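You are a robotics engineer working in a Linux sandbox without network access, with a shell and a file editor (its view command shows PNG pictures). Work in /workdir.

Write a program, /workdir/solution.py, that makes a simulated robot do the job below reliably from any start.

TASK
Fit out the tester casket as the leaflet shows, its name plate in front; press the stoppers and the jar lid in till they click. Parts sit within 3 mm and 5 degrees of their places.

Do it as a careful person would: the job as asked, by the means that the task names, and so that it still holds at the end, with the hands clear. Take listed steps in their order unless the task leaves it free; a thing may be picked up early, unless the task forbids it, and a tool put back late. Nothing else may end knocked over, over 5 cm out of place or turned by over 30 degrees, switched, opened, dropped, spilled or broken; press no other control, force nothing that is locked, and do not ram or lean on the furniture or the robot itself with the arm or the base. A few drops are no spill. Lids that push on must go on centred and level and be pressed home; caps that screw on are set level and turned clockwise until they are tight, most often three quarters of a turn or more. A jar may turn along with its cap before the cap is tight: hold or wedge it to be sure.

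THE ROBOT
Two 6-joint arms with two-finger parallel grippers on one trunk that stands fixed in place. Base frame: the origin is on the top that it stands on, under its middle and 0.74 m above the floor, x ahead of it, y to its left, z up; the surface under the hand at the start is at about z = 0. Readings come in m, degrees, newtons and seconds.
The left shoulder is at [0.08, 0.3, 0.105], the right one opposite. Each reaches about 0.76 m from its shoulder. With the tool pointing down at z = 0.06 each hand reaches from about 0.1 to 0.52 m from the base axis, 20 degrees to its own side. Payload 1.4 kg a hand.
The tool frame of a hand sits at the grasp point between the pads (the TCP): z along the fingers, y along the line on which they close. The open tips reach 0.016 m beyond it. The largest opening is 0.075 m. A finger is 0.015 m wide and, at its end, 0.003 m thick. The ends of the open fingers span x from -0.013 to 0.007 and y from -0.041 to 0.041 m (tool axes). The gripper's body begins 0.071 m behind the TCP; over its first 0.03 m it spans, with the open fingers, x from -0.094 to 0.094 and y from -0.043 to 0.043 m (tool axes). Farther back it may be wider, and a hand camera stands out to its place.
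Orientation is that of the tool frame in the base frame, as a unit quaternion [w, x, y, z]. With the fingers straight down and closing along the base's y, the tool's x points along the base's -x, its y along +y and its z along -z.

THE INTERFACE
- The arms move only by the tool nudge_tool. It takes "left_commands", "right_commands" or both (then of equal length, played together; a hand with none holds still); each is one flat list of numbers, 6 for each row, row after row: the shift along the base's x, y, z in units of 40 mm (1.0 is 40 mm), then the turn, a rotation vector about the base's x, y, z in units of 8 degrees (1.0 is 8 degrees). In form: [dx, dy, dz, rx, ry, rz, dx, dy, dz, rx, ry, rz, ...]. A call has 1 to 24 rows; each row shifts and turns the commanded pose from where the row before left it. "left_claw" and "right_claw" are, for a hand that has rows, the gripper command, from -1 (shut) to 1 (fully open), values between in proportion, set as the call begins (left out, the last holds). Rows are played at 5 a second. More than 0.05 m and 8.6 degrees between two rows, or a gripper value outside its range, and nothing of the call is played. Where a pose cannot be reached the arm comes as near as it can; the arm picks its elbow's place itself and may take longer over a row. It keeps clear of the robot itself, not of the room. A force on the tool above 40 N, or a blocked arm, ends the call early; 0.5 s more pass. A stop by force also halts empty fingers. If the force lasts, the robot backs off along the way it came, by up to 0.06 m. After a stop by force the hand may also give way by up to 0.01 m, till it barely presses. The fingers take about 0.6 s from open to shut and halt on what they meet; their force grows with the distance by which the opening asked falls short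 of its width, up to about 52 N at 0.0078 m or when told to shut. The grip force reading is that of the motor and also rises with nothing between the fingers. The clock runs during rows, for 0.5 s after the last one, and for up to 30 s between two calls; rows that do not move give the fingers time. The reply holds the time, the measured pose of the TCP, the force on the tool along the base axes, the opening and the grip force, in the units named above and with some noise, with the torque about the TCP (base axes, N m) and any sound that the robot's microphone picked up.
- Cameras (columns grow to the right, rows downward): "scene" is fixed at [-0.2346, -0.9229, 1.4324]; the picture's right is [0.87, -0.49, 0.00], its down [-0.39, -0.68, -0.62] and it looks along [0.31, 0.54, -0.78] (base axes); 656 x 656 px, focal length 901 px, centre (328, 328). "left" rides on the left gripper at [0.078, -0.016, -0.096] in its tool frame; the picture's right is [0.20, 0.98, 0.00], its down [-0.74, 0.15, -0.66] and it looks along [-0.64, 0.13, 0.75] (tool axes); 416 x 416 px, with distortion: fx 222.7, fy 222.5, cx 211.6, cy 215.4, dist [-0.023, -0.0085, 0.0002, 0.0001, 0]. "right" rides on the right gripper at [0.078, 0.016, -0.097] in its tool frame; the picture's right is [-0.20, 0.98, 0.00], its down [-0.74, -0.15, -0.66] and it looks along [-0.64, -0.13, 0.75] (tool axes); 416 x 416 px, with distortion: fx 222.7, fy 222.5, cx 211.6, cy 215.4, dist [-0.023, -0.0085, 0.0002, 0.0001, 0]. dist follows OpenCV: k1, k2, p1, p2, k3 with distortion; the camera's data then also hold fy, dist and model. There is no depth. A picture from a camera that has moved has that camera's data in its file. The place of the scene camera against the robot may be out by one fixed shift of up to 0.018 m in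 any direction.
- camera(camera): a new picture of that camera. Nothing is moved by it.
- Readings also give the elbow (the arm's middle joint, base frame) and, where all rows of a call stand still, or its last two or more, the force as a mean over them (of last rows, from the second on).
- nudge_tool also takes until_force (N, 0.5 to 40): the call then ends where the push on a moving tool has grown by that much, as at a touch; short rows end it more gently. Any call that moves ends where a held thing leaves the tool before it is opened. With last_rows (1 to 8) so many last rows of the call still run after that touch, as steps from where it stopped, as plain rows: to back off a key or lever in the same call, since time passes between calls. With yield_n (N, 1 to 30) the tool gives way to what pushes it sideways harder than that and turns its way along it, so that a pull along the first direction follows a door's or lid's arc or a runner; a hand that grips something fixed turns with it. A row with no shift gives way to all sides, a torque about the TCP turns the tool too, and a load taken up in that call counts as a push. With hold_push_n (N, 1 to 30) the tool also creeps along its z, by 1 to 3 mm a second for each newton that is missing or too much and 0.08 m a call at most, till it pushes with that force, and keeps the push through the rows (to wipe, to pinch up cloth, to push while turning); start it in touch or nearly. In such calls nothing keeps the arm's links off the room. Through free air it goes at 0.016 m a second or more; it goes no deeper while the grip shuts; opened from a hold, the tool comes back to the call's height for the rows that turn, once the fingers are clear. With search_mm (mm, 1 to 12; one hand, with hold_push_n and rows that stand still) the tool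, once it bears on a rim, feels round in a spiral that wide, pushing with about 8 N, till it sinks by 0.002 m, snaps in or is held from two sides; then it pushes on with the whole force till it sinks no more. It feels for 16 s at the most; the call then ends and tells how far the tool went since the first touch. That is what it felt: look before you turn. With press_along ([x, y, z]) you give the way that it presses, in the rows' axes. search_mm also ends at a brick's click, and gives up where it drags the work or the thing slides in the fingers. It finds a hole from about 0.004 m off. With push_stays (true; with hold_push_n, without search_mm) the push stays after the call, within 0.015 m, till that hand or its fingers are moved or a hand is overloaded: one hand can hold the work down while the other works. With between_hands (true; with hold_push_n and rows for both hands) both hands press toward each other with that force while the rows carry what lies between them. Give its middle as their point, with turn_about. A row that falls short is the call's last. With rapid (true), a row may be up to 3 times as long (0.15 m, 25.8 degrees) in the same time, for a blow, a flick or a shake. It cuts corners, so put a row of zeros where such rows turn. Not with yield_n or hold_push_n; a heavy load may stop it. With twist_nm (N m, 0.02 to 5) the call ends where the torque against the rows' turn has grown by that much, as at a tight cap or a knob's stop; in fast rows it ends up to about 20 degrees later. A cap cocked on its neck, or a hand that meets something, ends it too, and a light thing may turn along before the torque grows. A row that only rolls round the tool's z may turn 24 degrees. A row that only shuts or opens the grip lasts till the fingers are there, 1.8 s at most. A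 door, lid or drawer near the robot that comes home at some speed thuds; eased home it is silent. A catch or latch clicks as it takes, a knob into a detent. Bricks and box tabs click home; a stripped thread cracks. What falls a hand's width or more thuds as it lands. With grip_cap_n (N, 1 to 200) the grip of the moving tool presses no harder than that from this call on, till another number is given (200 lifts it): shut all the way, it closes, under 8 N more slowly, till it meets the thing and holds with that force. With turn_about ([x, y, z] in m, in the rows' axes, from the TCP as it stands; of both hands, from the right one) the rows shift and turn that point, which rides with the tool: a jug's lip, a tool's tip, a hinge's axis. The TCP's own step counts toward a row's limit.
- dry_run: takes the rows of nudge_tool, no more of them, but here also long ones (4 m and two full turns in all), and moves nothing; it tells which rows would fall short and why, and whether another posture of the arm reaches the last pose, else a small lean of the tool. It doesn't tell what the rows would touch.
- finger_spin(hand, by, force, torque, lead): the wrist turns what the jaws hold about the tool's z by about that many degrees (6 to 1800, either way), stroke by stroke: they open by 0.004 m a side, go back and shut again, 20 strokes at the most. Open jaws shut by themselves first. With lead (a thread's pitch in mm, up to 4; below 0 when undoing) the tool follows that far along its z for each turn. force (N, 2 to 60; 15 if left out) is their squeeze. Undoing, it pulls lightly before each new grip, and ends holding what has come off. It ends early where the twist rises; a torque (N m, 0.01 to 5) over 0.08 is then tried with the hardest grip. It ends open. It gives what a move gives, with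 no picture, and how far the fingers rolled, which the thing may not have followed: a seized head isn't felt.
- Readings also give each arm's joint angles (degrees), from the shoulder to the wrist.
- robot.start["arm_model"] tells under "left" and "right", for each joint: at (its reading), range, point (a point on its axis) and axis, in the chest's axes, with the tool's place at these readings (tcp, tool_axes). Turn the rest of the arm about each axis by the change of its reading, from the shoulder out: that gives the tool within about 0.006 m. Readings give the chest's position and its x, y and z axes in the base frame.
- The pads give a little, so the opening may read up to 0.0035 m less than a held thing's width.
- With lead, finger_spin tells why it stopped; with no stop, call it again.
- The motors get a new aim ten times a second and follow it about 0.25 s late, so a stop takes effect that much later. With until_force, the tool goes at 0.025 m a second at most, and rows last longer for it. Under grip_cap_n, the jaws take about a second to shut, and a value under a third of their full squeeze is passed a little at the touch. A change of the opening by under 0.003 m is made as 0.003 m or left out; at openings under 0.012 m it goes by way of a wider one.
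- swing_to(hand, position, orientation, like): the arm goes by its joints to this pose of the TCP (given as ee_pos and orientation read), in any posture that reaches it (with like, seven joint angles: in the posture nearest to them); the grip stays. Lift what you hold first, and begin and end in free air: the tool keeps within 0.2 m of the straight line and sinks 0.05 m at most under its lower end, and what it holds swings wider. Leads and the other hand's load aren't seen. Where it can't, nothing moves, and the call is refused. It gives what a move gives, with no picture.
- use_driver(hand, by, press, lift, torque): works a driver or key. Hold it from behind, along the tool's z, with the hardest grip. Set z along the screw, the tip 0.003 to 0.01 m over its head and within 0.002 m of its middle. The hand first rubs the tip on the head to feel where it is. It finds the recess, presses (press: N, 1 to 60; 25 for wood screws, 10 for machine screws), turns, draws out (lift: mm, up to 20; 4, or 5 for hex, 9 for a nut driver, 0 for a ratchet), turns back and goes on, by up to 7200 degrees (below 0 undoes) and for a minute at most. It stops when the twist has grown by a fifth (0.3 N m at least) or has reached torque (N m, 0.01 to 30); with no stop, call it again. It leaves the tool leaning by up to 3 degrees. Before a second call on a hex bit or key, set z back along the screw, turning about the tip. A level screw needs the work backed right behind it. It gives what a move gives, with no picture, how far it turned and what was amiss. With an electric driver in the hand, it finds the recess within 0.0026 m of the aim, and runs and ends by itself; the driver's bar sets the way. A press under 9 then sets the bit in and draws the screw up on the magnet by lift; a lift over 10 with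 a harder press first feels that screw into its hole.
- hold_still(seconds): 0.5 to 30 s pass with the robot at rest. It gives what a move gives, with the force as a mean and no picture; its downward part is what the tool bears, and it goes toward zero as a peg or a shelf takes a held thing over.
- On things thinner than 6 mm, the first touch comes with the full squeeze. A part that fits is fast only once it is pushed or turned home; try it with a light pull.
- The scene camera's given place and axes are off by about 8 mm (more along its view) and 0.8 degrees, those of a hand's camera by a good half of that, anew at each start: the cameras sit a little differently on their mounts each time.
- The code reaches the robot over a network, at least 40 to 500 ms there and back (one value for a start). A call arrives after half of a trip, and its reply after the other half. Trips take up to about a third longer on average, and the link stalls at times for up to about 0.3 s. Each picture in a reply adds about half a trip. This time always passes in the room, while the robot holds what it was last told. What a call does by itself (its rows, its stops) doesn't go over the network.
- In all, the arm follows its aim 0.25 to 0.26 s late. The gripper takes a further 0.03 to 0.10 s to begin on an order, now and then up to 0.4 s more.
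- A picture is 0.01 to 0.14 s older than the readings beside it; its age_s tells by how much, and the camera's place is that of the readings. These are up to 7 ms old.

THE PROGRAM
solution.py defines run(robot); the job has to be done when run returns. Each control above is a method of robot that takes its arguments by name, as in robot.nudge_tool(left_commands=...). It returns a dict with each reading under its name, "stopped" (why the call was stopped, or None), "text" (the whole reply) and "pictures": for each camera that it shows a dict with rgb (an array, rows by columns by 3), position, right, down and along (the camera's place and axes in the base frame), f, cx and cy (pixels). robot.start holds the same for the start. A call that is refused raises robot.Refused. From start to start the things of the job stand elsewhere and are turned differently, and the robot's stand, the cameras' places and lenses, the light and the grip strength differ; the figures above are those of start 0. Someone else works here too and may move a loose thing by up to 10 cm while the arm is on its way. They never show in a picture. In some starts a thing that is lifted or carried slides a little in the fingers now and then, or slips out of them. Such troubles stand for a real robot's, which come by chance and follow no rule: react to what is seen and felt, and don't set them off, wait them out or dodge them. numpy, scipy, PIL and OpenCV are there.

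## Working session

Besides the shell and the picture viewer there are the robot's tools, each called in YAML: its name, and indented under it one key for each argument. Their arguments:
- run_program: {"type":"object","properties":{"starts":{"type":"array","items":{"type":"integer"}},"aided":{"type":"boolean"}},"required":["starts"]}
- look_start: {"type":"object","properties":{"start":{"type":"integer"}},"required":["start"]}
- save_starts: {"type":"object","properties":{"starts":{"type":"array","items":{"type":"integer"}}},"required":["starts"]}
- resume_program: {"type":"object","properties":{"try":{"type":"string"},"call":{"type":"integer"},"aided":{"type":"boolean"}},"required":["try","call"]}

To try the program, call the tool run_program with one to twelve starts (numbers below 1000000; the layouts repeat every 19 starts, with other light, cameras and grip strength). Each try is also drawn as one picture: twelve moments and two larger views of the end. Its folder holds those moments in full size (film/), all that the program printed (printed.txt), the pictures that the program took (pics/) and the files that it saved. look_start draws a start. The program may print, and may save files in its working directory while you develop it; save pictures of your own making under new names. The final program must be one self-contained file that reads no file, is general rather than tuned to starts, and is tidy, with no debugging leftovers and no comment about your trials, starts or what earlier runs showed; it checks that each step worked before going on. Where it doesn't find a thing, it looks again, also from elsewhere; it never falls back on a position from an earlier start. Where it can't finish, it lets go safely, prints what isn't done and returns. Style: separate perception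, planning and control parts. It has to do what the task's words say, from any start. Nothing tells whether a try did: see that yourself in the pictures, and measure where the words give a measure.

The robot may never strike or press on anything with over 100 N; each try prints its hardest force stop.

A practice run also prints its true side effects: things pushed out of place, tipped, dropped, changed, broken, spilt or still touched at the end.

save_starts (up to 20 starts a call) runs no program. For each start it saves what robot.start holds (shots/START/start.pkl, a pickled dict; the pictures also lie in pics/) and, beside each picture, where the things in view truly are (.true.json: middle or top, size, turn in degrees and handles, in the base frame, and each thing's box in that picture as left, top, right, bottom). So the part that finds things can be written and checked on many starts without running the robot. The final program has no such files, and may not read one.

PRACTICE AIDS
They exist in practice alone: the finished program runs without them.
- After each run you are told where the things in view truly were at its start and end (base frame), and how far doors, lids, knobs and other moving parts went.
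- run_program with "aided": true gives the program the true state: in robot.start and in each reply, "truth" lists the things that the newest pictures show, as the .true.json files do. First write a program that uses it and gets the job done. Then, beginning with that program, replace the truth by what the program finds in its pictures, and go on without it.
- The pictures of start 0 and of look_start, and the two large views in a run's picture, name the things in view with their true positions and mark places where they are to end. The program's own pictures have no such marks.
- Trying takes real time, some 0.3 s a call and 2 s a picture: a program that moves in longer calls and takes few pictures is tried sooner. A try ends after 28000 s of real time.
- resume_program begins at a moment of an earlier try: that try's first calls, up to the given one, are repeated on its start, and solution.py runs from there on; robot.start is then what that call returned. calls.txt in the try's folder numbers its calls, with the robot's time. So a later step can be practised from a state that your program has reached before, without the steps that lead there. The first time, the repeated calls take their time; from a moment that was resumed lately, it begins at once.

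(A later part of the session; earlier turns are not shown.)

```bash
cd /workdir; cat src/g_plan.py src/h_grasp.py
```

```text
# ======================================================================================
# Planning: clearances and paths
# ======================================================================================


class Trouble(Exception):
    """A step did not work out."""


class Stuck(Trouble):
    """There is no plan for a step as things stand."""


def gaps(points, radii, things):
    """For each set of balls (sets by balls by 3), its gap to each of the things and to the table."""
    flat, sizes = points.reshape(-1, 3), np.tile(radii, len(points))
    result = np.full((len(things), len(points)), 0.03)
    for row, thing in zip(result, things):
        middle, reach = thing.middle, thing.shape.radius + 0.03
        near = np.flatnonzero(np.abs(flat[:, 0] - middle[0]) < reach + sizes)
        near = near[np.linalg.norm(flat[near] - middle, axis=1) < reach + sizes[near]]
        np.minimum.at(row, near // len(radii), thing.shape.distance(apply(invert(thing.pose), flat[near])) - sizes[near])
    return np.c_[result.T, (points[..., 2] - np.where(radii > 0, radii, -6 * MM)).min(1)]


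@dataclass
class Load:
    """A held thing in the tool's frame: points on its skin, and its axis that has to stay near upright."""

    points: np.ndarray = field(default_factory=lambda: np.zeros((0, 3)))
    up: np.ndarray = None

    @classmethod
    def of(cls, thing, grip):
        """The load of a thing in whose frame the tool has the pose grip."""
        return cls(apply(invert(grip), thing.shape.skin), grip[2, :3] if thing.shape in (CASKET, JAR) else None)


NO_LOAD = Load()


class Reach:
    """What one arm can do among the things, without moving it."""

    def __init__(self, side, calibration):
        self.side, self.calibration, self.linkage = side, calibration, calibration.linkages[side]

    def angles(self, tools):
        return self.calibration.angles(self.side, tools)

    def tools(self, angles):
        return self.calibration.tool(Posture(self.side, angles))

    def clearance(self, angles, opening, things, load=NO_LOAD):
        """For each posture, the gaps of the hand, the arm and its load: to each thing, the table and the arm itself."""
        tools, (upper, fore, wrist, _) = self.tools(angles), self.linkage.links(angles)
        lens = self.calibration.mount(self.side)[:3, 3] + [0.006, 0, -0.008]
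        skin = np.vstack([both_fingers(FINGER_SKIN, opening), load.points])
        balls = np.vstack([HAND_BALLS, np.r_[lens, 0.021]])
        hand = apply(tools, balls[:, :3])
        forearm = np.stack([wrist[:, :3, 3] + share * (fore - wrist)[:, :3, 3] for share in (0, 0.25, 0.5)], 1)
        gap = gaps(np.concatenate([apply(tools, skin), hand, forearm], 1),
                   np.r_[np.zeros(len(skin)), balls[:, 3], 0.045, 0.04, 0.04], things)
        own = apply(invert(upper), hand)
        own[..., 2] -= np.clip(own[..., 2], 0, self.linkage.UPPER)
        return np.c_[gap, (np.linalg.norm(own, axis=-1) - balls[:, 3] - 0.046).min(1)]

    def risk(self, tools, opening, things, load=NO_LOAD, least=2 * MM):
        """A cost for each row of tool poses that the hand has to pass; infinite where it cannot."""
        angles = self.angles(tools)
        margin = self.linkage.margin(angles).min(1)
        good = np.flatnonzero(margin > 2.5)
        cost = np.full(len(tools), np.inf)
        if len(good):
            gap = self.clearance(angles[good].reshape(-1, 6), opening, things, load).reshape(len(good), -1).min(1)
            cost[good] = np.where(gap > least, 2 * np.exp(-gap / 0.005), np.inf) + 1.5 * np.exp(-margin[good] / 5)
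        return cost

    def vantages(self, target, distances, opening, things, load=NO_LOAD):
        """Postures that put the target in the clear part of the picture, and the camera's places in them."""
        pitch, side, roll = np.meshgrid((-55, -40, -25, -10, 5, 20), (-30, -15, 0, 15, 30), np.arange(-100, 101, 25))
        turns = turn("z", heading(target - self.linkage.base)) @ turn("y", pitch) @ turn("x", side) @ turn("z", roll)
        turns, mount = (turns @ FINGERS_DOWN).reshape(-1, 4, 4), self.calibration.mount(self.side)
        tools = np.vstack([shift(target) @ turns @ shift(-apply(mount, distance * unit(np.array([0, -0.38, 1]))))
                           for distance in distances])
        tools = tools[self.risk(tools[:, None], opening, things, load, least=0.016) < 0.7]
        return self.angles(tools), apply(tools, mount[:3, 3])

    def _vias(self, start, goal):
        """Postures over both ends and over the way between them, with the hand's pitch kept as far as may be."""
        random = np.random.default_rng(0)
        lifts = np.array([(6, 0), (12, 4), (20, 10), (30, 22), (18, -6), (35, 10), (45, 35)])
        lifts = np.vstack([lifts, lifts, random.uniform((2, -10), (45, 35), (70, 2))])
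        shares = np.r_[np.zeros(7), np.ones(7), random.choice([0, 0, 0.5, 1, 1], 70)]
        vias = start + shares[:, None] * (goal - start) + lifts @ [[0, -1, 0, 1, 0, 0], [0, 0, 1, -1, 0, 0]]
        vias[14:] += random.normal(size=(70, 6)) * [20, 0, 0, 4, 8, 20]
        hubs = [(swing, *bend, *wrist) for swing in np.linspace(start[0], goal[0], 3) for wrist in (start[4:], goal[4:])
                for bend in ((0, 100, 78), (-12, 105, 65), (15, 80, 75), (0, 90, 55))]
        return np.clip(np.vstack([vias, hubs]), self.linkage.LOW + 3, self.linkage.HIGH - 3)

    def route(self, start, goal, opening, things, load=NO_LOAD):
        """Corners in joint space of a way that keeps clear of the things."""
        ends = self.tools(np.array([start, goal]))[:, :3, 3]
        room = self.clearance(np.array([start, goal]), opening, things, load)

        def shortfall(path):
            tools = self.tools(path)
            away = np.linalg.norm(tools[:, None, :3, 3] - ends, axis=-1)
            wanted = np.minimum(0.016, (room - 0.3 * np.abs(room) - MM + 0.25 * away[..., None]).min(1))
            tipped = -1 if load.up is None else 0.1 * (np.cos(22 * DEG) - tools[:, 2, :3] @ load.up)
            return np.maximum((wanted - self.clearance(path, opening, things, load)).max(1), tipped)

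        vias = self._vias(start, goal)
        corners = np.vstack([start, goal, vias[shortfall(vias) <= 0]])
        costs = 10 + np.linalg.norm((corners[:, None] - corners) * [1, 1, 1, 0.6, 0.6, 0.4], axis=-1)
        checked = set()
        while len(checked) < 400:
            lengths, previous = dijkstra(costs, indices=1, return_predecessors=True)
            if np.isinf(lengths[0]):
                break
            way = [0]
            while way[-1] != 1:
                way.append(previous[way[-1]])
            leg = next((leg for leg in zip(way, way[1:]) if leg not in checked), None)
            if leg is None:
                return corners[way[1:]]
            first, last = corners[list(leg)]
            short = shortfall(np.linspace(first, last, int(np.abs(last - first).max() / 1.5) + 2)).max()
            if short > 0:
                costs[leg] = costs[leg[::-1]] = costs[leg] + (3e4 * short if short < 0.007 else np.inf)
            checked |= {leg, leg[::-1]}
        raise Stuck(f"no clear way for the {self.side} arm")
# ======================================================================================
# Planning: grasps, places and transfers
# ======================================================================================

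RISE = 28 * MM  # how far above its grasp the hand looks at a part, and lifts it


@dataclass
class Grasp:
    """A way to hold a part."""

    pinch: np.ndarray  # the tool's axes at the point between the pads, in the part's frame
    bite: float  # how far that point is from the fingertips
    cost: float

    @property
    def tool(self):
        return self.pinch @ shift(-1 * MM, 0, self.bite - 16 * MM)

    @property
    def tilt(self):
        return 180 - tilt_of(self.pinch)


def grasps(frame, bite, tilts, yaws=(0,), cost=0.0):
    """Grasps from above the frame, with the camera on its -x side; a tilt lowers the camera."""
    return [Grasp(frame @ turn("z", yaw) @ turn("y", -tilt) @ FINGERS_DOWN, bite * MM, cost)
            for yaw in yaws for tilt in tilts]


@dataclass
class Handling:
    """How a kind of part is held and put down."""

    grasps: list
    width: float  # between the pads, in mm
    period: float  # the turn about its z after which it is the same again
    weight: float = 0.0  # newtons
    rest: np.ndarray = field(default_factory=lambda: UPRIGHT)  # its stance when put aside
    rest_yaws: tuple = (0,)

    @property
    def twins(self):
        return turn("z", np.arange(0, 360, self.period))


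TILTS = (-15, 0, 15, 30, 42)
HANDLING = {
    CASKET: Handling([grasp for side in (1, -1) for grasp in grasps(at(87.5 * side, 0, 30), 9, (0, 15, 30), (90, 270), 0.5)
                      + [grasp for x in (-21, 0, 21) for grasp in grasps(at(x, 45.5 * side, 30), 9, (0, 15, 30), (0, 180))]],
                     11, 360, 6.0, rest_yaws=range(0, 360, 45)),
    LONG_DIVIDER: Handling(grasps(at(-21, 0, 23), 7, (-10, 0, 15, 30)), 4, 180, rest_yaws=()),
    SHORT_DIVIDER: Handling(grasps(at(-22, 0, 24), 6, (-10, 0, 15, 30)) + grasps(at(18, 0, 24), 6, (0, 15, 30), cost=0.5),
                            4, 180, rest_yaws=()),
    DECANTER: Handling(grasps(at(0, 0, 56), 5, TILTS, range(0, 90, 15)), 18.6, 90, 0.7),
    JAR: Handling(grasps(at(0, 0, 47), 7, TILTS), 35.4, 15, 0.5),
    FUNNEL: Handling(grasps(at(0, 0, 45), 7, TILTS), 6.3, 15),
    LID: Handling(grasps(at(0, 0, 20), 5, TILTS[:-1]), 12, 15),
    STOPPER: Handling(grasps(at(0, 0, 18), 4.5, (-120, -105, -90, -75, -60, -45, 75, 90, 105, 120))
                      + grasps(at(0, 0, 21), 5, (-15, 0, 15)), 17.6, 15, rest=LYING_STOPPER, rest_yaws=range(0, 360, 20)),
}


@dataclass
class Move:
    """One carry of a thing by one hand."""

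    cost: float
    side: str
    thing: Thing
    grasp: Grasp
    opening: float
    end: np.ndarray
    twins: tuple  # the turns of the thing, at the start and at the end, for which the grasp is meant
    rise: float  # how far above its end the thing is brought first
    final: bool  # whether the end is its goal, or a stop on the table


class Planner:
    """Chooses hand, grasp and, where one carry will not do, a stop on the table."""

    CASKET_SPOT = np.array([0.21, 0.0])
    STOP_COST = 1.5

    def __init__(self, calibration, bench):
        self.bench, self.reaches = bench, {side: Reach(side, calibration) for side in SIDES}
        self.reserved = []

    def obstacles(self, side, leaving_out=None, wary=False):
        """What the arm has to keep clear of; wary adds all the room where an unseen part may be."""
        other = next(name for name in SIDES if name != side)
        rooms = [(ROUND_POLE, UPRIGHT), (BACK_WALL, UPRIGHT), (ROUND_PARKED_ARM, on_table(*ARM_BASES[other][:2], 55 * SIDES[other]))]
        rooms += [(ROUND_FOOT, on_table(*base[:2])) for base in ARM_BASES.values()]
        rooms += [(OVER_TABLE, UPRIGHT)] * wary + [(BEFORE_LEAFLET, UPRIGHT)] * (self.bench.leaflet.pose is None)
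        return self.bench.besides(leaving_out) + [Thing("", *room) for room in rooms]

    def casket_spot(self):
        """Where the casket is to stand, in reach of both hands with its plate to the robot, and the parts in the way."""
        options = []
        for dx, dy in itertools.product((0, 0.01, 0.02, 0.035, -0.01), np.arange(-0.06, 0.061, 0.01)):
            spot = Thing("", CASKET, on_table(*(self.CASKET_SPOT + [dx, dy]), -90))
            blocking = [thing for thing in self.bench.besides(self.bench.casket) if footprint_gap(thing, spot) < 0.014]
            cost = np.hypot(2 * dx, dy) + sum(0.02 if thing.shape in HANDLING else 1 for thing in blocking)
            options.append((cost, len(options), spot, blocking))
        _, _, spot, blocking = min(options)
        self.reserved = [spot]
        return spot.pose, [thing for thing in blocking if thing.shape in HANDLING]

    def _costs(self, side, thing, poses, rise, spare):
        """For each grasp and each pose the least cost of holding the thing there, and its turn for that."""
        handling = HANDLING[thing.shape]
        poses = poses[:, None] @ handling.twins
        tools = poses @ np.array([grasp.tool for grasp in handling.grasps])[:, None, None]
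        tilt, lean = 180 - tilt_of(tools), np.abs(tools[..., 2, 1])
        fair = (tilt < 50) & (lean < 0.3)
        rows = np.stack([tools[fair], upwards(rise) @ tools[fair]], 1)
        costs = np.full(tilt.shape, np.inf)
        costs[fair] = self.reaches[side].risk(rows, (handling.width + spare) * MM, self.obstacles(side, thing),
                                              least=(spare - 7) * 0.4 * MM)
        costs += 0.012 * tilt + 3 * lean
        return costs.min(2), handling.twins[costs.argmin(2)]

    def _moves(self, thing, start, ends, rise, final, spare):
        """All single carries from the start to one of the ends, by cost."""
        moves, handling = [], HANDLING[thing.shape]
        for side in SIDES:
            picks, starts = self._costs(side, thing, start[None], RISE, spare)
            if np.isfinite(picks).any():
                puts, twins = self._costs(side, thing, ends, rise, spare)
                costs = picks + puts + np.array([[grasp.cost] for grasp in handling.grasps])
                moves += [Move(costs[g, e], side, thing, handling.grasps[g], max(handling.width + spare, 13) * MM,
                               ends[e], (starts[g, 0], twins[g, e]), rise, final) for g, e in np.argwhere(np.isfinite(costs))]
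        return sorted(moves, key=lambda move: move.cost)

    def regrip(self, thing):
        """The most upright grasp of a part where it is, for pressing on it."""
        moves = self._moves(thing, thing.pose, thing.pose[None], RISE, True, 11)
        if not moves:
            raise Stuck(f"no way to press the {thing.name}")
        return min(moves, key=lambda move: move.cost + 0.1 * move.grasp.tilt)

    def free_spots(self, thing, towards):
        """Places on the table with room round them, those that make for a short way first."""
        cells = np.array(list(itertools.product(np.arange(0.1, 0.47, 0.015), np.arange(-0.48, 0.49, 0.015), [0.005])))
        others = self.bench.besides(thing) + self.reserved + self.bench.stands
        room = np.min([other.shape.distance(apply(invert(other.pose), cells)) for other in others], 0)
        room -= thing.shape.radius if thing.shape is CASKET else 0.022
        way = np.linalg.norm(cells - thing.middle, axis=1) + np.linalg.norm(cells - towards, axis=1)
        costs = np.where(room > 0.016, way + 0.5 * np.exp(-room / 0.03), np.inf)
        while np.isfinite(costs.min()):
            cell = cells[costs.argmin()]
            costs[np.linalg.norm(cells - cell, axis=1) < 0.05] = np.inf
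            yield cell[:2]

    def _stops(self, thing, goal, rise, spare):
        """Carries to a stop on the table from which the goal (if there is one) takes one more."""
        handling, moves = HANDLING[thing.shape], []
        if not handling.rest_yaws:
            return moves
        puts = {side: 0 if goal is None else self._costs(side, thing, goal[None], rise, spare)[0] for side in SIDES}
        for tried, spot in enumerate(self.free_spots(thing, thing.middle if goal is None else goal[:3, 3])):
            if tried > 30 or (moves and tried > 3 * min(move.cost for move in moves) - 6):
                break
            rests = np.array([on_table(*spot, yaw) for yaw in handling.rest_yaws]) @ handling.rest
            onward = np.min([(self._costs(side, thing, rests, RISE, spare)[0] + puts[side]).min(0) for side in SIDES], 0)
            for index in np.argsort(onward)[:3]:
                if np.isfinite(onward[index]):
                    for move in self._moves(thing, thing.pose, rests[index][None], RISE, False, spare)[:2]:
                        move.cost += onward[index] + self.STOP_COST + 0.03 * tried
                        moves.append(move)
        return moves

    def _passable(self, move):
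        reach, tool = self.reaches[move.side], move.grasp.tool
        poses = np.array([upwards(RISE) @ move.thing.pose, upwards(move.rise) @ move.end])
        ends = reach.angles(poses @ np.array(move.twins) @ tool)
        try:
            reach.route(*ends, HANDLING[move.thing.shape].width * MM, self.obstacles(move.side, move.thing), Load.of(move.thing, tool))
        except Stuck:
            return False
        return True

    def plan(self, thing, goal=None, rise=RISE, eager=False):
        """The next carry on the thing's way to the goal, or just out of the way. Eager spares a stop if it can."""
        for spare in (13, 7):
            moves = [] if goal is None else self._moves(thing, thing.pose, goal[None], rise, True, spare)
            if not moves or moves[0].cost > (6 if eager else 3):
                moves += self._stops(thing, goal, rise, spare)
            move = next(filter(self._passable, sorted(moves, key=lambda move: move.cost)[:8]), None)
            if move:
                return move
        raise Stuck(f"no way to carry the {thing.name}")

    def plan_any(self, things, goal, rise, eager):
        """The next carry for the first of the things that has one."""
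        for thing in things:
            with contextlib.suppress(Stuck):
                return self.plan(thing, goal, rise, eager)
        raise Stuck(f"no way to carry the {things[0].name}" if things else "the part was not found")


def footprint_gap(thing, other):
    """How far a thing is from another on the table's plane."""
    points = apply(thing.pose, thing.shape.skin) * [1, 1, 0] + 5 * MM * UP
    return other.shape.distance(apply(invert(other.pose), points)).min()
```

```bash
cd /workdir; cat src/m_arm.py src/n_rig.py
```

```text
# ======================================================================================
# Control: one arm
# ======================================================================================


def read_tool(reply, side):
    tool = shift(reply[f"{side}_ee_pos"])
    tool[:3, :3] = Rotation.from_quat(np.roll(reply[f"{side}_orientation"], -1)).as_matrix()
    return tool


class Arm:
    """Plays paths of the true tool as rows, leading each joint by what friction and load hold it back."""

    LAG = np.array([0.28, 0.65, 0.62, 0.45, 0.45, 0.42])
    STIFFNESS = np.array([80, 80, 80, 10, 10, 10]) * DEG  # N m a degree
    WIDEST = 0.075

    def __init__(self, robot, side, calibration, reply):
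        self.robot, self.side, self.calibration, self.reply = robot, side, calibration, reply
        self.linkage = calibration.linkages[side]
        self.angles = self.linkage.inverse(read_tool(reply, side))
        self.aim = self.commanded = self.angles
        self.play, self.asked_opening = np.zeros(6), self.WIDEST
        self.force, self.force_point = 0.0, np.zeros(3)  # the upward force that the tool is to bear, and where
        self.sounds = []
        self.table_colour = None

    def reading(self, name):
        return np.asarray(self.reply[f"{self.side}_{name}"], float)

    def _torques(self, angles):
        return self.linkage.torques(angles, self.force * UP, apply(self.linkage.forward(angles), self.force_point))

    @property
    def posture(self):
        return Posture(self.side, self.angles, self.play, self._torques(self.angles))

    @property
    def tool(self):
        return self.calibration.tool(self.posture)

    @property
    def opening(self):
        return float(self.reading("grip_width"))

    def clicked(self, since):
        return any(word in sound for sound in self.sounds[since:] for word in ("snap", "click"))

    def _moved_to(self, angles):
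        self.play = np.clip(self.play + (angles - self.angles) / 0.2, -1, 1)
        self.angles = angles

    def _take(self, reply):
        self.reply = reply
        self.sounds.append(reply.get("heard") or "")
        self._moved_to(self.linkage.inverse(read_tool(reply, self.side)))

    def _rows(self, commands):
        poses = self.linkage.forward(np.vstack([self.commanded, commands]))
        turns = Rotation.from_matrix(poses[1:, :3, :3] @ np.swapaxes(poses[:-1, :3, :3], 1, 2)).as_rotvec()
        return np.c_[np.diff(poses[:, :3, 3], axis=0) / 0.04, turns / (8 * DEG)]

    def send(self, aims, rest=2, **options):
        """Command joint angles row by row, with rows of rest after them."""
        commands = np.clip(aims - self._torques(aims) / self.STIFFNESS, self.linkage.LOW + 0.5, self.linkage.HIGH - 0.5)
        commands[:, 2] = np.maximum(commands[:, 2], self.linkage.CRANK + 6)
        lengths = np.linalg.norm(self._rows(commands).reshape(-1, 2, 3), axis=-1) / [1.1, 1.0]
        starts = np.vstack([self.commanded, commands])
        rows = np.vstack([np.linspace(start, end, int(length) + 2)[1:]
                          for start, end, length in zip(starts, commands, lengths.max(1))] + [commands[-1]] * rest)
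        for first in range(0, len(rows), 24):
            part = rows[first:first + 24]
            reply = self.robot.nudge_tool(**{f"{self.side}_commands": self._rows(part).ravel().tolist()}, **options)
            fault = reply["stopped"] or next((f"{key}: {reply[key]}" for key in reply if "out of reach" in key), None)
            for aim in () if fault else part - commands[-1] + aims[-1]:
                self._moved_to(np.clip(self.angles, aim - self.LAG, aim + self.LAG))
            self._take(reply)
            self.aim, self.commanded = aims[-1], part[-1]
            if fault:
                self.aim = self.commanded = self.angles
                self.pin()
                raise Trouble(f"the {self.side} arm was stopped ({fault})")

    def pin(self):
        """Give the commanded pose outright; after a stop, or many steps, the robot's own is no longer the same."""
        tool = self.linkage.forward(self.commanded)
        with contextlib.suppress(self.robot.Refused):
            self._take(self.robot.swing_to(hand=self.side, position=tool[:3, 3].tolist(),
                                           orientation=np.roll(Rotation.from_matrix(tool[:3, :3]).as_quat(), 1).tolist(),
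                                           like=self.reading("joint angles").tolist()))

    def _led(self, path):
        """Aims that draw the joints along a path of joint angles."""
        lead, aims = np.clip(self.aim - self.angles, -self.LAG, self.LAG), []
        for step, angles in zip(np.diff(np.vstack([self.angles, path]), axis=0), path):
            lead = np.clip(lead + 5 * step, -self.LAG, self.LAG)
            aims.append(angles + lead)
        return np.array(aims)

    def swing(self, corners, pace=1.0):
        """Go straight by the joints from corner to corner."""
        path = [self.angles]
        for corner in corners:
            poses = self.linkage.forward(np.linspace(path[-1], corner, 11))
            steps = to_twist(invert(poses[:-1]) @ poses[1:]).reshape(-1, 2, 3)
            count = int(10 * (np.linalg.norm(steps, axis=-1) / [0.034, 6.5 * DEG]).max() / pace) + 1
            path += list(np.linspace(path[-1], corner, count + 1)[1:]) + [corner]
        self.send(self._led(np.array(path[1:])), rest=1)

    def follow(self, tools):
        """Go through true poses of the tool, one a row."""
        plain = self.calibration.angles(self.side, tools)
        if self.linkage.margin(plain).min() < -4:
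            raise Trouble(f"the {self.side} arm cannot reach there")
        plays, play = [], self.play
        for step in np.diff(np.vstack([self.angles, plain]), axis=0):
            play = np.clip(play + step / 0.4, -1, 1)
            plays.append(play)
        self.send(self._led(self.calibration.angles(self.side, tools, np.array(plays), self._torques(plain))))

    def glide(self, tool, stride=0.008):
        """Go along the straight line."""
        step = to_twist(invert(self.tool) @ tool)
        count = int(max(np.linalg.norm(step[:3]) / stride, np.linalg.norm(step[3:]) / (4 * DEG))) + 1
        self.follow(between(self.tool, tool, count))

    def settle(self, tool, point=np.zeros(3), tolerance=0.8 * MM):
        """Glide to a pose in free air, and again while a point (in the tool's frame) stays off its place."""
        for _ in range(4):
            self.glide(tool)
            if np.linalg.norm(apply(self.tool, point) - apply(tool, point)) < tolerance:
                break

    def relax(self):
        """Stop pushing on anything."""
        self.force = 0.0
        self.send(self.angles[None], rest=1)

    def grip(self, opening):
        if abs(opening - self.asked_opening) > MM:
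            self.asked_opening = opening
            self.send(self.aim[None], rest=1, **{f"{self.side}_claw": 2 * opening / self.WIDEST - 1})

    def look(self):
        view = View(self.robot.camera(camera=self.side)["pictures"][self.side])
        self._moved_to(self.linkage.inverse(view.pose @ invert(self.calibration.mounts[self.side])))
        view.posture, view.table_colour = self.posture, self.table_colour
        view.pose = self.calibration.camera(view.posture)
        view.cover_hand(self.tool, self.opening)
        return view
# ======================================================================================
# Control: both arms, and looking about
# ======================================================================================


@dataclass
class Hold:
    """A thing in the hand. A grip is the tool's pose in the thing's frame."""

    move: Move
    thing_was: np.ndarray  # the pose from which it was taken
    closed_on: np.ndarray  # the grip as the fingers closed
    grip: np.ndarray  # the grip as last seen

    @property
    def thing(self):
        return self.move.thing


class Rig:
    """The two arms and what is known. One arm works at a time; the other waits at its side."""

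    PARKING = {side: shift(0.2, 0.46 * sign, 0.14) @ turn("z", 50 * sign) @ FINGERS_DOWN for side, sign in SIDES.items()}

    def __init__(self, robot):
        reply = robot.hold_still(seconds=0.5)
        tools = {side: read_tool(reply, side) for side in SIDES}
        linkages = {side: Linkage(base) for side, base in ARM_BASES.items()}
        mounts = {side: invert(tools[side]) @ View(robot.camera(camera=side)["pictures"][side]).pose for side in SIDES}
        self.calibration = Calibration(linkages, mounts, {side: linkages[side].inverse(tools[side]) for side in SIDES})
        self.arms = {side: Arm(robot, side, self.calibration, reply) for side in SIDES}
        self.arm, self.hold = self.arms["left"], None
        self.bench = Bench()
        self.planner = Planner(self.calibration, self.bench)

    @property
    def reach(self):
        return self.planner.reaches[self.arm.side]

    @property
    def load(self):
        return Load.of(self.hold.thing, self.hold.grip) if self.hold else NO_LOAD

    @property
    def held_pose(self):
        return self.arm.tool @ invert(self.hold.grip)

    def obstacles(self, wary=False):
        return self.planner.obstacles(self.arm.side, self.hold and self.hold.thing, wary)

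    def travel(self, angles):
        """Go to a posture by a clear way; while a thing is missing, high over the table if that can be done."""
        try:
            way = self.reach.route(self.arm.angles, angles, self.arm.opening, self.obstacles(bool(self.bench.missing)), self.load)
        except Stuck:
            way = self.reach.route(self.arm.angles, angles, self.arm.opening, self.obstacles(), self.load)
        self.arm.swing(way, pace=0.6 if self.hold else 1.0)

    def hover(self, tool):
        """Travel to a pose from which fine moves are to start."""
        self.travel(self.reach.angles(tool))
        self.arm.pin()

    def can_pass(self, tools, opening, leaving_out):
        things = self.planner.obstacles(self.arm.side, leaving_out)
        return np.isfinite(self.reach.risk(np.array([tools]), opening, things, least=0.0)[0])

    def park(self):
        self.travel(self.reach.angles(self.PARKING[self.arm.side]))

    def use(self, side):
        if side != self.arm.side:
            self.park()
            self.arm = self.arms[side]

    def look(self):
        view = self.arm.look()
        if self.hold:
            self.hold.thing.pose = self.held_pose
        return view


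class Lookout:
    """Moves the cameras to find and measure things, and calibrates the arms on the casket."""

    SURVEY = np.array([(0.3, 0.05), (0.5, 0.08), (0.35, 0.3), (0.55, 0.3), (0.45, 0.5), (0.2, 0.5), (0.22, 0.2), (0.1, 0.08)])
    AROUND = np.array([(0, 0), (0.07, 0.07), (-0.07, 0.07), (-0.07, -0.07), (0.07, -0.07)])
    NEAR, FAR = (0.18, 0.21), (0.28, 0.34)

    def __init__(self, rig):
        self.rig, self.bench, self.calibration = rig, rig.bench, rig.calibration
        self.landmark, self.random = None, np.random.default_rng(0)

    def look_at(self, spot, distances, unlike=(), scatter=0.0):
        """A view of a spot on the table: steep, or from a posture unlike the given ones. None if there is none."""
        rig, target = self.rig, np.r_[spot, 0.025]
        opening = rig.arm.opening if rig.hold else Arm.WIDEST
        angles, eyes = rig.reach.vantages(target, distances, opening, rig.obstacles(wary=True), rig.load)
        costs = (np.arccos(unit(eyes - target)[:, 2]) / DEG - 100 * np.linalg.norm(eyes - target, axis=1)
                 + 0.05 * np.abs(angles - rig.arm.angles).max(1) + scatter * self.random.normal(size=len(eyes)))
        if len(unlike):
            costs = -np.linalg.norm((angles[:, None] - unlike) * [1, 1, 1, 1, 1.5, 0.6], axis=-1).min(1)
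        for index in np.argsort(costs)[:3]:
            with contextlib.suppress(Stuck):
                rig.travel(angles[index])
                if not rig.hold:
                    rig.arm.grip(opening)
                view = rig.look()
                if view.table_colour is None:
                    view.table_colour = table_colour([view])
                return view
        return None

    def survey(self, scatter=0.0):
        """Views of the working arm's half of the table."""
        spots = self.SURVEY * [1, SIDES[self.rig.arm.side]] + 0.003 * scatter * self.random.normal(size=self.SURVEY.shape)
        views = list(filter(None, [self.look_at(spot, self.FAR, scatter=scatter) for spot in spots]))
        self.rig.arm.table_colour = table_colour(views)
        return views

    def both_sides(self):
        """Work with each arm in turn, the one that is out first."""
        for side in sorted(SIDES, key=lambda side: side != self.rig.arm.side):
            self.rig.use(side)
            yield side

    def refresh(self, views):
        """Bring earlier views up to what is now known of the arms and the light."""
        for view in views:
            view.pose, view.table_colour = self.calibration.camera(view.posture), self.rig.arms[view.posture.side].table_colour
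        return views

    def _sight_fingers(self, view):
        bare, edges = copy.copy(view), both_fingers(FINGER_EDGES, self.rig.arm.opening)
        bare.clear = np.ones_like(view.clear)
        fit = locate(bare, lambda _: edges, self.rig.arm.tool, self.calibration.uncertainty(view.posture, None))
        fit = refine(bare, lambda _: edges, fit.pose, spread(3, 3, 3, 2, 2, 2))
        note("fingers", fit.support)  # DEV
        if fit.support > 0.7:
            self.calibration.observe(view.posture, None, invert(view.pose) @ fit.pose, fit.information)
            view.pose = self.calibration.camera(view.posture)

    def _sight_casket(self, view, others):
        expected, doubt = self.calibration.place(self.landmark), self.calibration.uncertainty(view.posture, self.landmark)
        fit = free_fit(view, model_of(view, Thing("", CASKET, expected), others), expected, doubt)
        miss = to_twist(invert(expected) @ fit.pose)
        surprise = np.sqrt(miss @ fit.information @ np.linalg.solve(np.eye(6) + doubt @ fit.information, miss))
        note("sight", view.posture.side, fit.support, fit.count, surprise, miss[:3] / MM)  # DEV
        if fit.support < 0.65 or fit.count < 80 or surprise > 7:
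            return False
        self.calibration.observe(view.posture, self.landmark, invert(view.pose) @ fit.pose, fit.information)
        return True

    def _take_bearing(self, view, before):
        """Calibrate on the casket in the view. Where it is not as before, it becomes a new landmark."""
        others = self.bench.besides(self.bench.casket) + self.bench.stands
        if self.landmark is None or not self._sight_casket(view, others):
            pose = spot_casket(view, others)
            if pose is None:
                return False
            self.landmark = self.calibration.add_landmark(pose)
            if not self._sight_casket(view, others):
                return False
        pose = self.calibration.place(self.landmark)
        self.bench.move_casket(pose if before is None or pose[:3, 0] @ before[:3, 0] > 0 else pose @ turn("z", 180))
        return True

    def find_casket(self):
        """Look for the casket with the working arm, first round where it was."""
        before = self.bench.casket.pose
        spots = np.vstack([([0.38, 0] if before is None else before[:2, 3]) + self.AROUND,
                           self.SURVEY * [1, SIDES[self.rig.arm.side]]])
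        self.bench.move_casket(None)
        for spot in spots:
            view = self.look_at(spot, self.FAR)
            if view and self._take_bearing(view, before):
                return
        self.bench.move_casket(before)
        raise Trouble("the casket was not found")

    def calibrate(self, count=6):
        """Look at the casket from postures that are as unlike as may be; gives the views of it where it now is."""
        self.find_casket()
        views, postures = [], []
        while len(views) < count and len(postures) < 3 * count:
            view, landmark = self.look_at(self.bench.casket.pose[:2, 3], self.NEAR, np.array(postures)), self.landmark
            if view is None:
                break
            if len(postures) % 3 == 0:
                self._sight_fingers(view)
            postures.append(view.posture.angles)
            if self._take_bearing(view, self.bench.casket.pose):
                views.append(view)
            else:
                self.find_casket()
            if self.landmark is not landmark:
                views.clear()
        self.calibration.polish()
        return views

    def face_plate(self, views):
        """Turn the casket's frame so that the name plate is on its -y side, looking further if the views leave doubt."""
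        casket, postures = self.bench.casket, []
        for _ in range(8):
            evidence = plate_evidence(self.refresh(views), casket, self.bench.known)
            if abs(evidence) > 0.5:
                return self.bench.move_casket(casket.pose @ turn("z", 180 * (evidence < 0)))
            views = views + list(filter(None, [self.look_at(casket.pose[:2, 3], self.FAR, np.array(postures))]))
            postures.append(self.rig.arm.angles)
        raise Trouble("the name plate was not seen")

    def get_bearings(self):
        """Calibrate both arms, and find all things."""
        views, close = [], {}
        for _ in self.both_sides():
            seen = self.calibrate()
            close.setdefault(self.landmark[0], []).extend(seen)
            views += self.survey()
        self.bench.find(self.refresh(views), self.bench.things)
        self.face_plate(close[self.landmark[0]])
        self.search(self.bench.missing)

    def search(self, things, rounds=2):
        """Look all over the table for those of the things that are missing, from other places each time."""
        for _ in range(rounds):
            if any(thing.pose is None for thing in things):
                views = [view for _ in self.both_sides() for view in self.survey(scatter=10)]
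                self.bench.find(views, self.bench.missing)

    def find_again(self, thing):
        """Find a thing that is not where it was."""
        note("LOST", thing.name, thing.pose[:3, 3])  # DEV
        if thing is self.bench.casket:
            return self.find_casket()
        spots, thing.pose, thing.place = thing.middle[:2] + self.AROUND, None, None
        self.bench.find(list(filter(None, [self.look_at(spot, self.FAR) for spot in spots])), self.bench.missing)
        self.search([thing])

    def measure(self, view, thing, slack, twist):
        """Correct the thing's pose from the view, if it shows there."""
        fit = measure(view, thing, self.bench.known + self.bench.stands, slack, twist)
        note("measure", thing.name, fit.support, fit.count, (fit.pose - thing.pose)[:3, 3] / MM, to_twist(invert(thing.pose) @ fit.pose)[3:] / DEG)  # DEV
        if fit.support * min(1.0, fit.count / 20) < 0.5:
            return False
        if thing is self.bench.casket:
            self.bench.move_casket(fit.pose)
        else:
            thing.pose = fit.pose
        if thing.place is not None:
            thing.place = invert(self.bench.casket.pose) @ thing.pose
        return True

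    def check(self, part):
        """Whether a part shows in the casket where it is believed to be, from here or from nearby."""
        view, postures = self.rig.look(), []
        while view and len(postures) < 4:
            if self.measure(view, self.bench.casket, 2, 1) and self.measure(view, part, 1.2, 2):
                return True
            view = self.look_at(part.middle[:2], self.NEAR, np.array(postures))
            postures.append(self.rig.arm.angles)
        return False

    def measure_grip(self, view):
        """Correct the grip from the view: a little, or more if the thing has plainly slid between the pads."""
        hold, tool = self.rig.hold, self.rig.arm.tool
        model, pinch = model_of(view, hold.thing, self.bench.known), hold.move.grasp.pinch
        firm, slid = (locate(view, model, tool @ invert(hold.closed_on), carried(doubt, pinch))
                      for doubt in (spread(1.5, 0.5, 0.7, 0.4, 0.4, 0.7), spread(4, 0.5, 4, 0.4, 4, 2)))
        fit = slid if slid.support > firm.support + 0.2 else firm
        note("grip", hold.thing.name, firm.support, slid.support, fit.count, to_twist(invert(pinch) @ invert(fit.pose) @ tool @ invert(hold.closed_on) @ pinch) / np.repeat([MM, DEG], 3))  # DEV
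        hold.thing.pose, hold.grip = fit.pose, invert(fit.pose) @ tool
        if fit is slid:
            hold.closed_on = hold.grip
```

```bash
cd /workdir; cat src/p_hand.py src/q_job.py
```

```text
# ======================================================================================
# Control: handling the parts
# ======================================================================================


class Hands:
    """Picks things up, carries them and puts them in. Poses of a held thing are those of its move's twin."""

    TRIES = np.array([(0, 0), (0, 0), (1.3, 0), (-1.3, 0), (0, 1.3), (0, -1.3), (1.6, 1.6), (-1.6, 1.6), (-1.6, -1.6), (1.6, -1.6)])

    def __init__(self, rig, lookout):
        self.rig, self.lookout, self.bench = rig, lookout, rig.bench

    def _bring(self, pose, stride=0.004):
        self.rig.arm.glide(pose @ self.rig.hold.grip, stride)

    def _offset(self, pose):
        """Where the held thing's foot is against a pose."""
        return apply(invert(pose), self.rig.held_pose[:3, 3])

    def still_holding(self):
        width = HANDLING[self.rig.hold.thing.shape].width * MM
        return max(width - 5 * MM, 0.2 * width) < self.rig.arm.opening < width + 4 * MM

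    def _sighted(self, view, move, slack, twist):
        """Measure the move's thing in the view; whether it is there and the grasp still fits."""
        thing = move.thing
        if view and not self.lookout.measure(view, thing, slack, twist):
            self.lookout.find_again(thing)
            return False
        tool = thing.pose @ move.twins[0] @ move.grasp.tool
        return self.rig.can_pass([upwards(RISE) @ tool, tool], move.opening, thing)

    def take(self, move):
        """Close the fingers on the move's thing. False if it was not as planned for, and has been measured anew."""
        rig, thing, grip = self.rig, move.thing, move.twins[0] @ move.grasp.tool
        rig.use(move.side)
        arm, loose = rig.arm, thing.place is None
        if loose and not self._sighted(self.lookout.look_at(thing.middle[:2], Lookout.NEAR), move, 5, 5):
            return False
        arm.grip(min(move.opening, arm.asked_opening))
        rig.hover(upwards(RISE) @ thing.pose @ grip)
        arm.grip(move.opening)
        if not self._sighted(rig.look(), move, 1.3, 1.5):
            return False
        arm.glide(upwards(0.6 * RISE) @ thing.pose @ grip)
        arm.glide(thing.pose @ grip, 0.005)
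        arm.settle(thing.pose @ grip)
        miss = to_twist(invert(thing.pose @ grip) @ arm.tool)
        arm.grip(0)
        grip = move.grasp.tool @ from_twist(miss * [1, 0, 1, 0, 1, 0])
        rig.hold = Hold(move, thing.pose, grip, grip)
        note("took", thing.name, miss / np.repeat([MM, DEG], 3), arm.opening / MM)  # DEV
        if not self.still_holding():
            self.let_go()
            self.lookout.find_again(thing)
        return rig.hold is not None

    def lift(self, height=RISE):
        arm, hold = self.rig.arm, self.rig.hold
        arm.force, arm.force_point = -HANDLING[hold.thing.shape].weight, apply(invert(hold.grip), hold.thing.shape.middle)
        self._bring(upwards(height) @ self.rig.held_pose, 0.006)

    def back_off(self):
        """After a mishap, stop pushing and rise clear of what the hand was at."""
        self.rig.arm.relax()
        with contextlib.suppress(Trouble):
            if self.rig.hold:
                self.lift(np.clip(RIM + 30 * MM - self.rig.held_pose[2, 3], 15 * MM, 50 * MM))
            else:
                self.rig.arm.glide(upwards(RISE) @ self.rig.arm.tool)

    def carry(self, pose):
        self.rig.hover(pose @ self.rig.hold.grip)
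        if not self.still_holding():
            raise Trouble(f"the {self.rig.hold.thing.name} slipped out")

    def let_go(self):
        arm, opening = self.rig.arm, self.rig.hold.move.opening
        arm.relax()
        self.rig.hold = None
        arm.grip(opening)
        arm.glide(upwards(RISE) @ arm.tool, 0.007)

    def set_down(self, spot, stance, twin):
        """Put the held thing on the table."""
        thing, pose = self.rig.hold.thing, spot @ stance @ twin
        self.carry(upwards(RISE) @ pose)
        self.lookout.measure_grip(self.rig.look())
        self._bring(upwards(5 * MM) @ pose, 0.007)
        self._bring(upwards(-2 * MM) @ pose, 0.002)
        landed = self.rig.held_pose
        note("set down", thing.name, (landed - pose)[:3, 3] / MM)  # DEV
        self.let_go()
        thing.stance = stance
        thing.pose = shift(apply(landed, thing.shape.middle) - apply(pose, thing.shape.middle)) @ spot @ stance

    def enter(self, pose, mouth, sink):
        """Lower the held part into an opening whose mouth lies so far above the pose, till it has sunk that far."""
        arm, grip = self.rig.arm, self.rig.hold.grip
        for x, y in self.TRIES:
            aim = pose @ at(x, y, 0)
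            arm.settle(upwards(mouth + 3 * MM) @ aim @ grip, invert(grip)[:3, 3], 0.6 * MM)
            note("over", self._offset(pose) / MM - [0, 0, mouth / MM])  # DEV
            self._bring(upwards(mouth - sink - 4 * MM) @ aim, 0.002)
            note("entered", self._offset(pose) / MM - [0, 0, mouth / MM])  # DEV
            if self._offset(pose)[2] < mouth - sink:
                return
            self._bring(upwards(mouth + 5 * MM) @ aim)
        raise Trouble(f"the {self.rig.hold.thing.name} did not go in")

    def seat(self, pose):
        """Stand the held part in its cell."""
        self.enter(pose, RIM - FLOOR, 4 * MM)
        for beyond in (1.5, 4, 8):
            self._bring(upwards(-beyond * MM) @ pose)
            note("seated", self._offset(pose) / MM)  # DEV
            if self._offset(pose)[2] < 1.5 * MM:
                return
        raise Trouble(f"the {self.rig.hold.thing.name} did not reach the floor")

    def press(self, pose):
        """Push the held part home, harder step by step, till it has clicked."""
        arm, grip = self.rig.arm, self.rig.hold.grip
        aim, heard = shift(self.rig.held_pose[:3, 3] * [1, 1, 0] - pose[:3, 3] * [1, 1, 0]) @ pose, len(arm.sounds)
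        arm.force_point = invert(grip)[:3, 3]
        for arm.force in range(3, 31, 3):
            clicked = arm.clicked(heard)
            arm.follow(np.array([aim @ grip] * 2))
            note("press", arm.force, self._offset(pose) / MM, arm.reading("ft_force"), arm.sounds[-1])  # DEV
            if clicked:
                break
        for _ in range(2):
            arm.relax()
        note("pressed", self._offset(pose) / MM)  # DEV
        if not arm.clicked(heard):
            raise Trouble(f"the {self.rig.hold.thing.name} did not click")


class Slotting:
    """Feels a divider into its grooves: the lower corner by the camera first, then the other, then down.

    Its state is five numbers in mm: how far each lower corner is aside, how deep each is under the
    rim, and how far the first one is along, towards its groove's end.
    """

    ASIDE, DEEP, ALONG = 0, 2, 4
    CAUGHT = 3.0

    def __init__(self, rig, pose):
        self.rig, self.rim = rig, upwards(RIM - FLOOR) @ pose
        self.half, self.near = rig.hold.thing.shape.blocks[0, 3] / MM, np.sign(rig.hold.grip[0, 0])
        self.corner = apply(invert(rig.hold.grip), [self.near * self.half * MM, 0, 0])
        self.aim = self.felt

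    @property
    def felt(self):
        ends = np.outer([1, -1], [self.near * self.half * MM, 0, 0])
        corners = apply(invert(self.rim) @ self.rig.held_pose, ends) / MM
        return np.r_[corners[:, 1], -corners[:, 2], self.near * corners[0, 0] - self.half]

    def _tool(self, state):
        aside, other_aside, deep, other_deep, along = state
        slant = self.near / (2 * self.half) / DEG
        return (self.rim @ at(self.near * (self.half + along), aside, -deep) @ turn("z", slant * (aside - other_aside))
                @ turn("y", slant * (deep - other_deep)) @ at(-self.near * self.half, 0, 0) @ self.rig.hold.grip)

    def _go(self, state, rows=4):
        self.rig.arm.follow(np.array([self._tool(step) for step in np.linspace(self.aim, state, rows + 1)[1:]]))
        self.aim = np.array(state, float)
        note("slot", self.aim, self.felt)  # DEV

    def _slide(self, corner, along):
        """Draw a corner that bears on the rim across its groove, to and fro and ever wider, till it drops in."""
        for goal in (0.8, -0.8, 1.8, -1.8):
            way = np.sign(goal)
            for _ in range(8):
                felt = self.felt
                if not along[0] < felt[self.ALONG] < along[1] or felt[self.DEEP:self.DEEP + corner].min(initial=9) < self.CAUGHT:
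                    raise Trouble("the divider strayed from its groove")
                if felt[self.DEEP + corner] > self.CAUGHT:
                    return
                if way * felt[self.ASIDE + corner] > abs(goal):
                    break
                self._go(self.aim + 2 * way * np.eye(5)[self.ASIDE + corner])
        raise Trouble("the divider did not find its groove")

    def _first_corner(self):
        self.aim = np.array([0, 0, -2, -14, -1.4])
        for _ in range(4):
            self.rig.arm.settle(self._tool(self.aim), self.corner, 0.7 * MM)
            self._go([0, 0, 5.5, -6.5, -1.4], 5)
            if -2.7 < self.felt[self.ALONG] < 0.3:
                break
            self._go([0, 0, -2, -14, -1.4], 2)
        self._slide(0, (-3, 0.8))
        aside = self.felt[self.ASIDE]
        self._go([aside, aside, 6.5, -5.5, 3])

    def _second_corner(self):
        aside = self.felt[self.ASIDE]
        self._go([aside, aside, 8.5, 6, 3], 6)
        self._slide(1, (-1.6, 4))

    def _down(self):
        asides = self.felt[:2]
        self._go([*asides, 9, 9, 0.5])
        for along in (0.5, -3, 4, -6, 7, 0.5):
            depth = min(self.felt[2:4].mean() + 8, 33)
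            self._go([*asides, depth, depth, along])
            while depth < 33 and self.felt[2:4].mean() > depth - 5:
                depth = min(depth + 8, 33)
                self._go([*asides, depth, depth, 0])
            if self.felt[2:4].mean() > 28.5:
                return
        raise Trouble("the divider did not go down")

    def run(self):
        self._first_corner()
        self._second_corner()
        self._down()
# ======================================================================================
# Control: the job
# ======================================================================================


@dataclass(eq=False)
class Step:
    """One step of the leaflet: which part goes where, against the casket or against the part that it closes."""

    part: str
    place: np.ndarray
    host: str = None
    mouth: float = RIM - FLOOR  # how far above its place the part meets the opening

    def __str__(self):
        return self.part + (f" of the {self.host}" if self.host else "")


def cell(column, row):
    return upwards(FLOOR) @ at(42 * column - 63, 42 * row - 21, 0)


CELLS = {"funnel": cell(3, 0), "jar": cell(3, 1),
         "blue decanter": cell(2, 1), "green decanter": cell(1, 1), "red decanter": cell(0, 1),
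         "white decanter": cell(2, 0), "yellow decanter": cell(1, 0), "purple decanter": cell(0, 0)}
STEPS = ([Step("long divider", upwards(FLOOR))]
         + [Step("short divider", upwards(FLOOR) @ at(x, 0, 0) @ turn("z", 90)) for x in (0, -42, 42)]
         + [Step(name, place) for name, place in CELLS.items()]
         + [Step("stopper", at(0, 0, 51.5), f"{colour} decanter", 11.5 * MM)
            for colour in ("white", "yellow", "purple", "blue", "green", "red")]
         + [Step("lid", at(0, 0, 49), "jar", 6.5 * MM)])


class Job:
    """Goes through the leaflet, and picks up again after a mishap."""

    ATTEMPTS = 4
    HEADROOM = 20 * MM

    def __init__(self, robot):
        self.rig = Rig(robot)
        self.bench, self.planner = self.rig.bench, self.rig.planner
        self.lookout = Lookout(self.rig)
        self.hands = Hands(self.rig, self.lookout)
        self.put_in = {}
        self.to_do = [("finding the parts", self.lookout.get_bearings), ("name plate to the front", self.place_casket)]
        self.to_do += [(str(step), self.fit, step) for step in STEPS] + [("the last look", self.inspect)]

    def _take_for(self, things, goal, rise=RISE):
        """Get one of the things in hand in a grasp that suits the goal, by way of the table if need be."""
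        stops = 0
        for _ in range(10):
            self.lookout.search(things if all(thing.pose is None for thing in things) else [])
            move = self.planner.plan_any([thing for thing in things if thing.pose is not None], goal, rise, eager=stops > 0)
            note("plan", move.thing.name, move.side, move.cost, move.final, "tilt", move.grasp.tilt, move.thing.pose[:2, 3], move.end[:2, 3])  # DEV
            if self.hands.take(move):
                self.hands.lift()
                if move.final or goal is None:
                    return move
                self._put_aside(move)
                things, stops = [move.thing] + [thing for thing in things if thing is not move.thing], stops + 1
        raise Trouble(f"the {things[0].name} was not picked up")

    def _put_aside(self, move):
        rest = HANDLING[move.thing.shape].rest
        self.hands.set_down(move.end @ invert(rest), rest, move.twins[1])

    def place_casket(self):
        """Stand the casket between the arms with its name plate to the robot."""
        casket = self.bench.casket
        for _ in range(self.ATTEMPTS):
            spot, in_the_way = self.planner.casket_spot()
            for thing in in_the_way:
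                self._put_aside(self._take_for([thing], None))
            self._put_aside(self._take_for([casket], spot))
            self.lookout.face_plate([view for _ in self.lookout.both_sides() for view in self.lookout.calibrate(4)])
            miss = to_twist(invert(spot) @ casket.pose)
            note("casket", miss / np.repeat([MM, DEG], 3))  # DEV
            if np.linalg.norm(miss[:2]) < 0.03 and abs(miss[5]) < 4 * DEG:
                self.planner.reserved.clear()
                return
        raise Trouble("the casket did not come to stand right")

    def _goal(self, step):
        host = self.bench.fitted(step.host) if step.host else self.bench.casket
        if host is None:
            raise Stuck(f"the {step.host} is not in")
        return host.pose @ step.place

    def _look_over(self, step, height, twin):
        """Carry the held part over its place, drawn back so as not to hide a host, and measure casket, host and grip."""
        rig, hold = self.rig, self.rig.hold
        for _ in range(3):
            over = upwards(height) @ self._goal(step) @ twin @ hold.grip
            tools = [over @ at(0, 0, -back) for back in (45, 25) if step.host]
            tool = next((tool for tool in tools if rig.can_pass([tool], rig.arm.opening, hold.thing)), over)
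            self.hands.carry(tool @ invert(hold.grip))
            view = rig.look()
            self.lookout.measure_grip(view)
            if self.lookout.measure(view, self.bench.casket, 3, 1.5):
                if step.host:
                    self.lookout.measure(view, self.bench.fitted(step.host), 1.0, 1)
                    rig.arm.glide(over)
                return self._goal(step) @ twin
            self.lookout.find_again(self.bench.casket)
        raise Trouble("the casket was not seen")

    def _bring_in(self, step, height, twin):
        """Work the held part into its opening, with a new look after each miss."""
        for left in reversed(range(self.ATTEMPTS + 2)):
            try:
                pose = self._look_over(step, height, twin)
                if step.host:
                    return self.hands.enter(pose, step.mouth, 1.5 * MM)
                return self.hands.seat(pose) if step.part in CELLS else Slotting(self.rig, pose).run()
            except Trouble as trouble:
                note("TROUBLE", trouble)  # DEV
                if not left or not self.hands.still_holding():
                    raise
                self.hands.back_off()

    def _leave_in(self, step, proud=0.0):
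        """Let go of the held part, which may stand proud of its place, and see that it stays there."""
        part, pose = self.rig.hold.thing, self.rig.held_pose
        self.hands.let_go()
        part.stance = upwards(FLOOR + proud + (step.place[2, 3] if step.host else 0))
        part.pose = flattened(pose) @ part.stance
        part.place, self.put_in[step] = invert(self.bench.casket.pose) @ part.pose, part
        self._check(step)

    def _check(self, step):
        part = self.put_in[step]
        if not self.lookout.check(part):
            del self.put_in[step]
            self.lookout.find_again(part)
            raise Trouble(f"the {step} is not where it was put")
        note("in", str(step), to_twist(invert(self._goal(step)) @ part.pose)[:3] / MM)  # DEV

    def _press_home(self, step):
        part = self.put_in[step]
        move = self.planner.regrip(part)
        note("regrip", move.side, move.cost, move.grasp.tilt)  # DEV
        if not self.hands.take(move):
            if part.place is None:
                del self.put_in[step]
            raise Trouble(f"the {step} has moved")
        self.hands.press(upwards(self._goal(step)[2, 3] - part.pose[2, 3]) @ part.pose @ move.twins[0])
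        self._leave_in(step)

    def fit(self, step):
        if step not in self.put_in:
            height = step.mouth + self.HEADROOM
            move = self._take_for(self.bench.loose(step.part), self._goal(step), height)
            self._bring_in(step, height, move.twins[1])
            self._leave_in(step, step.mouth - 4 * MM if step.host else 0.0)
        if step.host:
            self._press_home(step)

    def inspect(self):
        """A last look at the parts that show from above; one that has gone missing is put in again."""
        for step in STEPS:
            if step not in self.put_in:
                self.fit(step)
        self.lookout.look_at(self.bench.casket.pose[:2, 3], Lookout.NEAR)
        for step in STEPS:
            if step.host or step.part == "funnel":
                self._check(step)

    def _recover(self):
        """Get the hand empty and clear, and learn where what it held has got to."""
        hold = self.rig.hold
        if hold is None:
            self.hands.back_off()
        elif hold.thing.place is not None:
            self.hands.let_go()
        elif self.hands.still_holding():
            self.hands.back_off()
            self.hands.set_down(hold.thing_was @ invert(hold.thing.stance), hold.thing.stance, hold.move.twins[0])
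        else:
            hold.thing.pose = self.rig.held_pose
            self.hands.let_go()
            self.lookout.find_again(hold.thing)

    def _persist(self, action, *arguments):
        for left in reversed(range(self.ATTEMPTS)):
            try:
                return action(*arguments)
            except Trouble as trouble:
                note("TROUBLE", trouble)  # DEV
                with contextlib.suppress(Trouble):
                    self._recover()
                if not left:
                    raise

    def carry_on(self):
        try:
            while self.to_do:
                note("STEP", self.to_do[0][0], self)  # DEV
                self._persist(*self.to_do[0][1:])
                del self.to_do[0]
        except Trouble as trouble:
            print(f"Stopped: {trouble}. Not done: {', '.join(name for name, *_ in self.to_do)}.")
        with contextlib.suppress(Trouble):
            if self.rig.hold:
                self.hands.let_go()
            self.rig.park()


def run(robot):
    Job(robot).carry_on()
```

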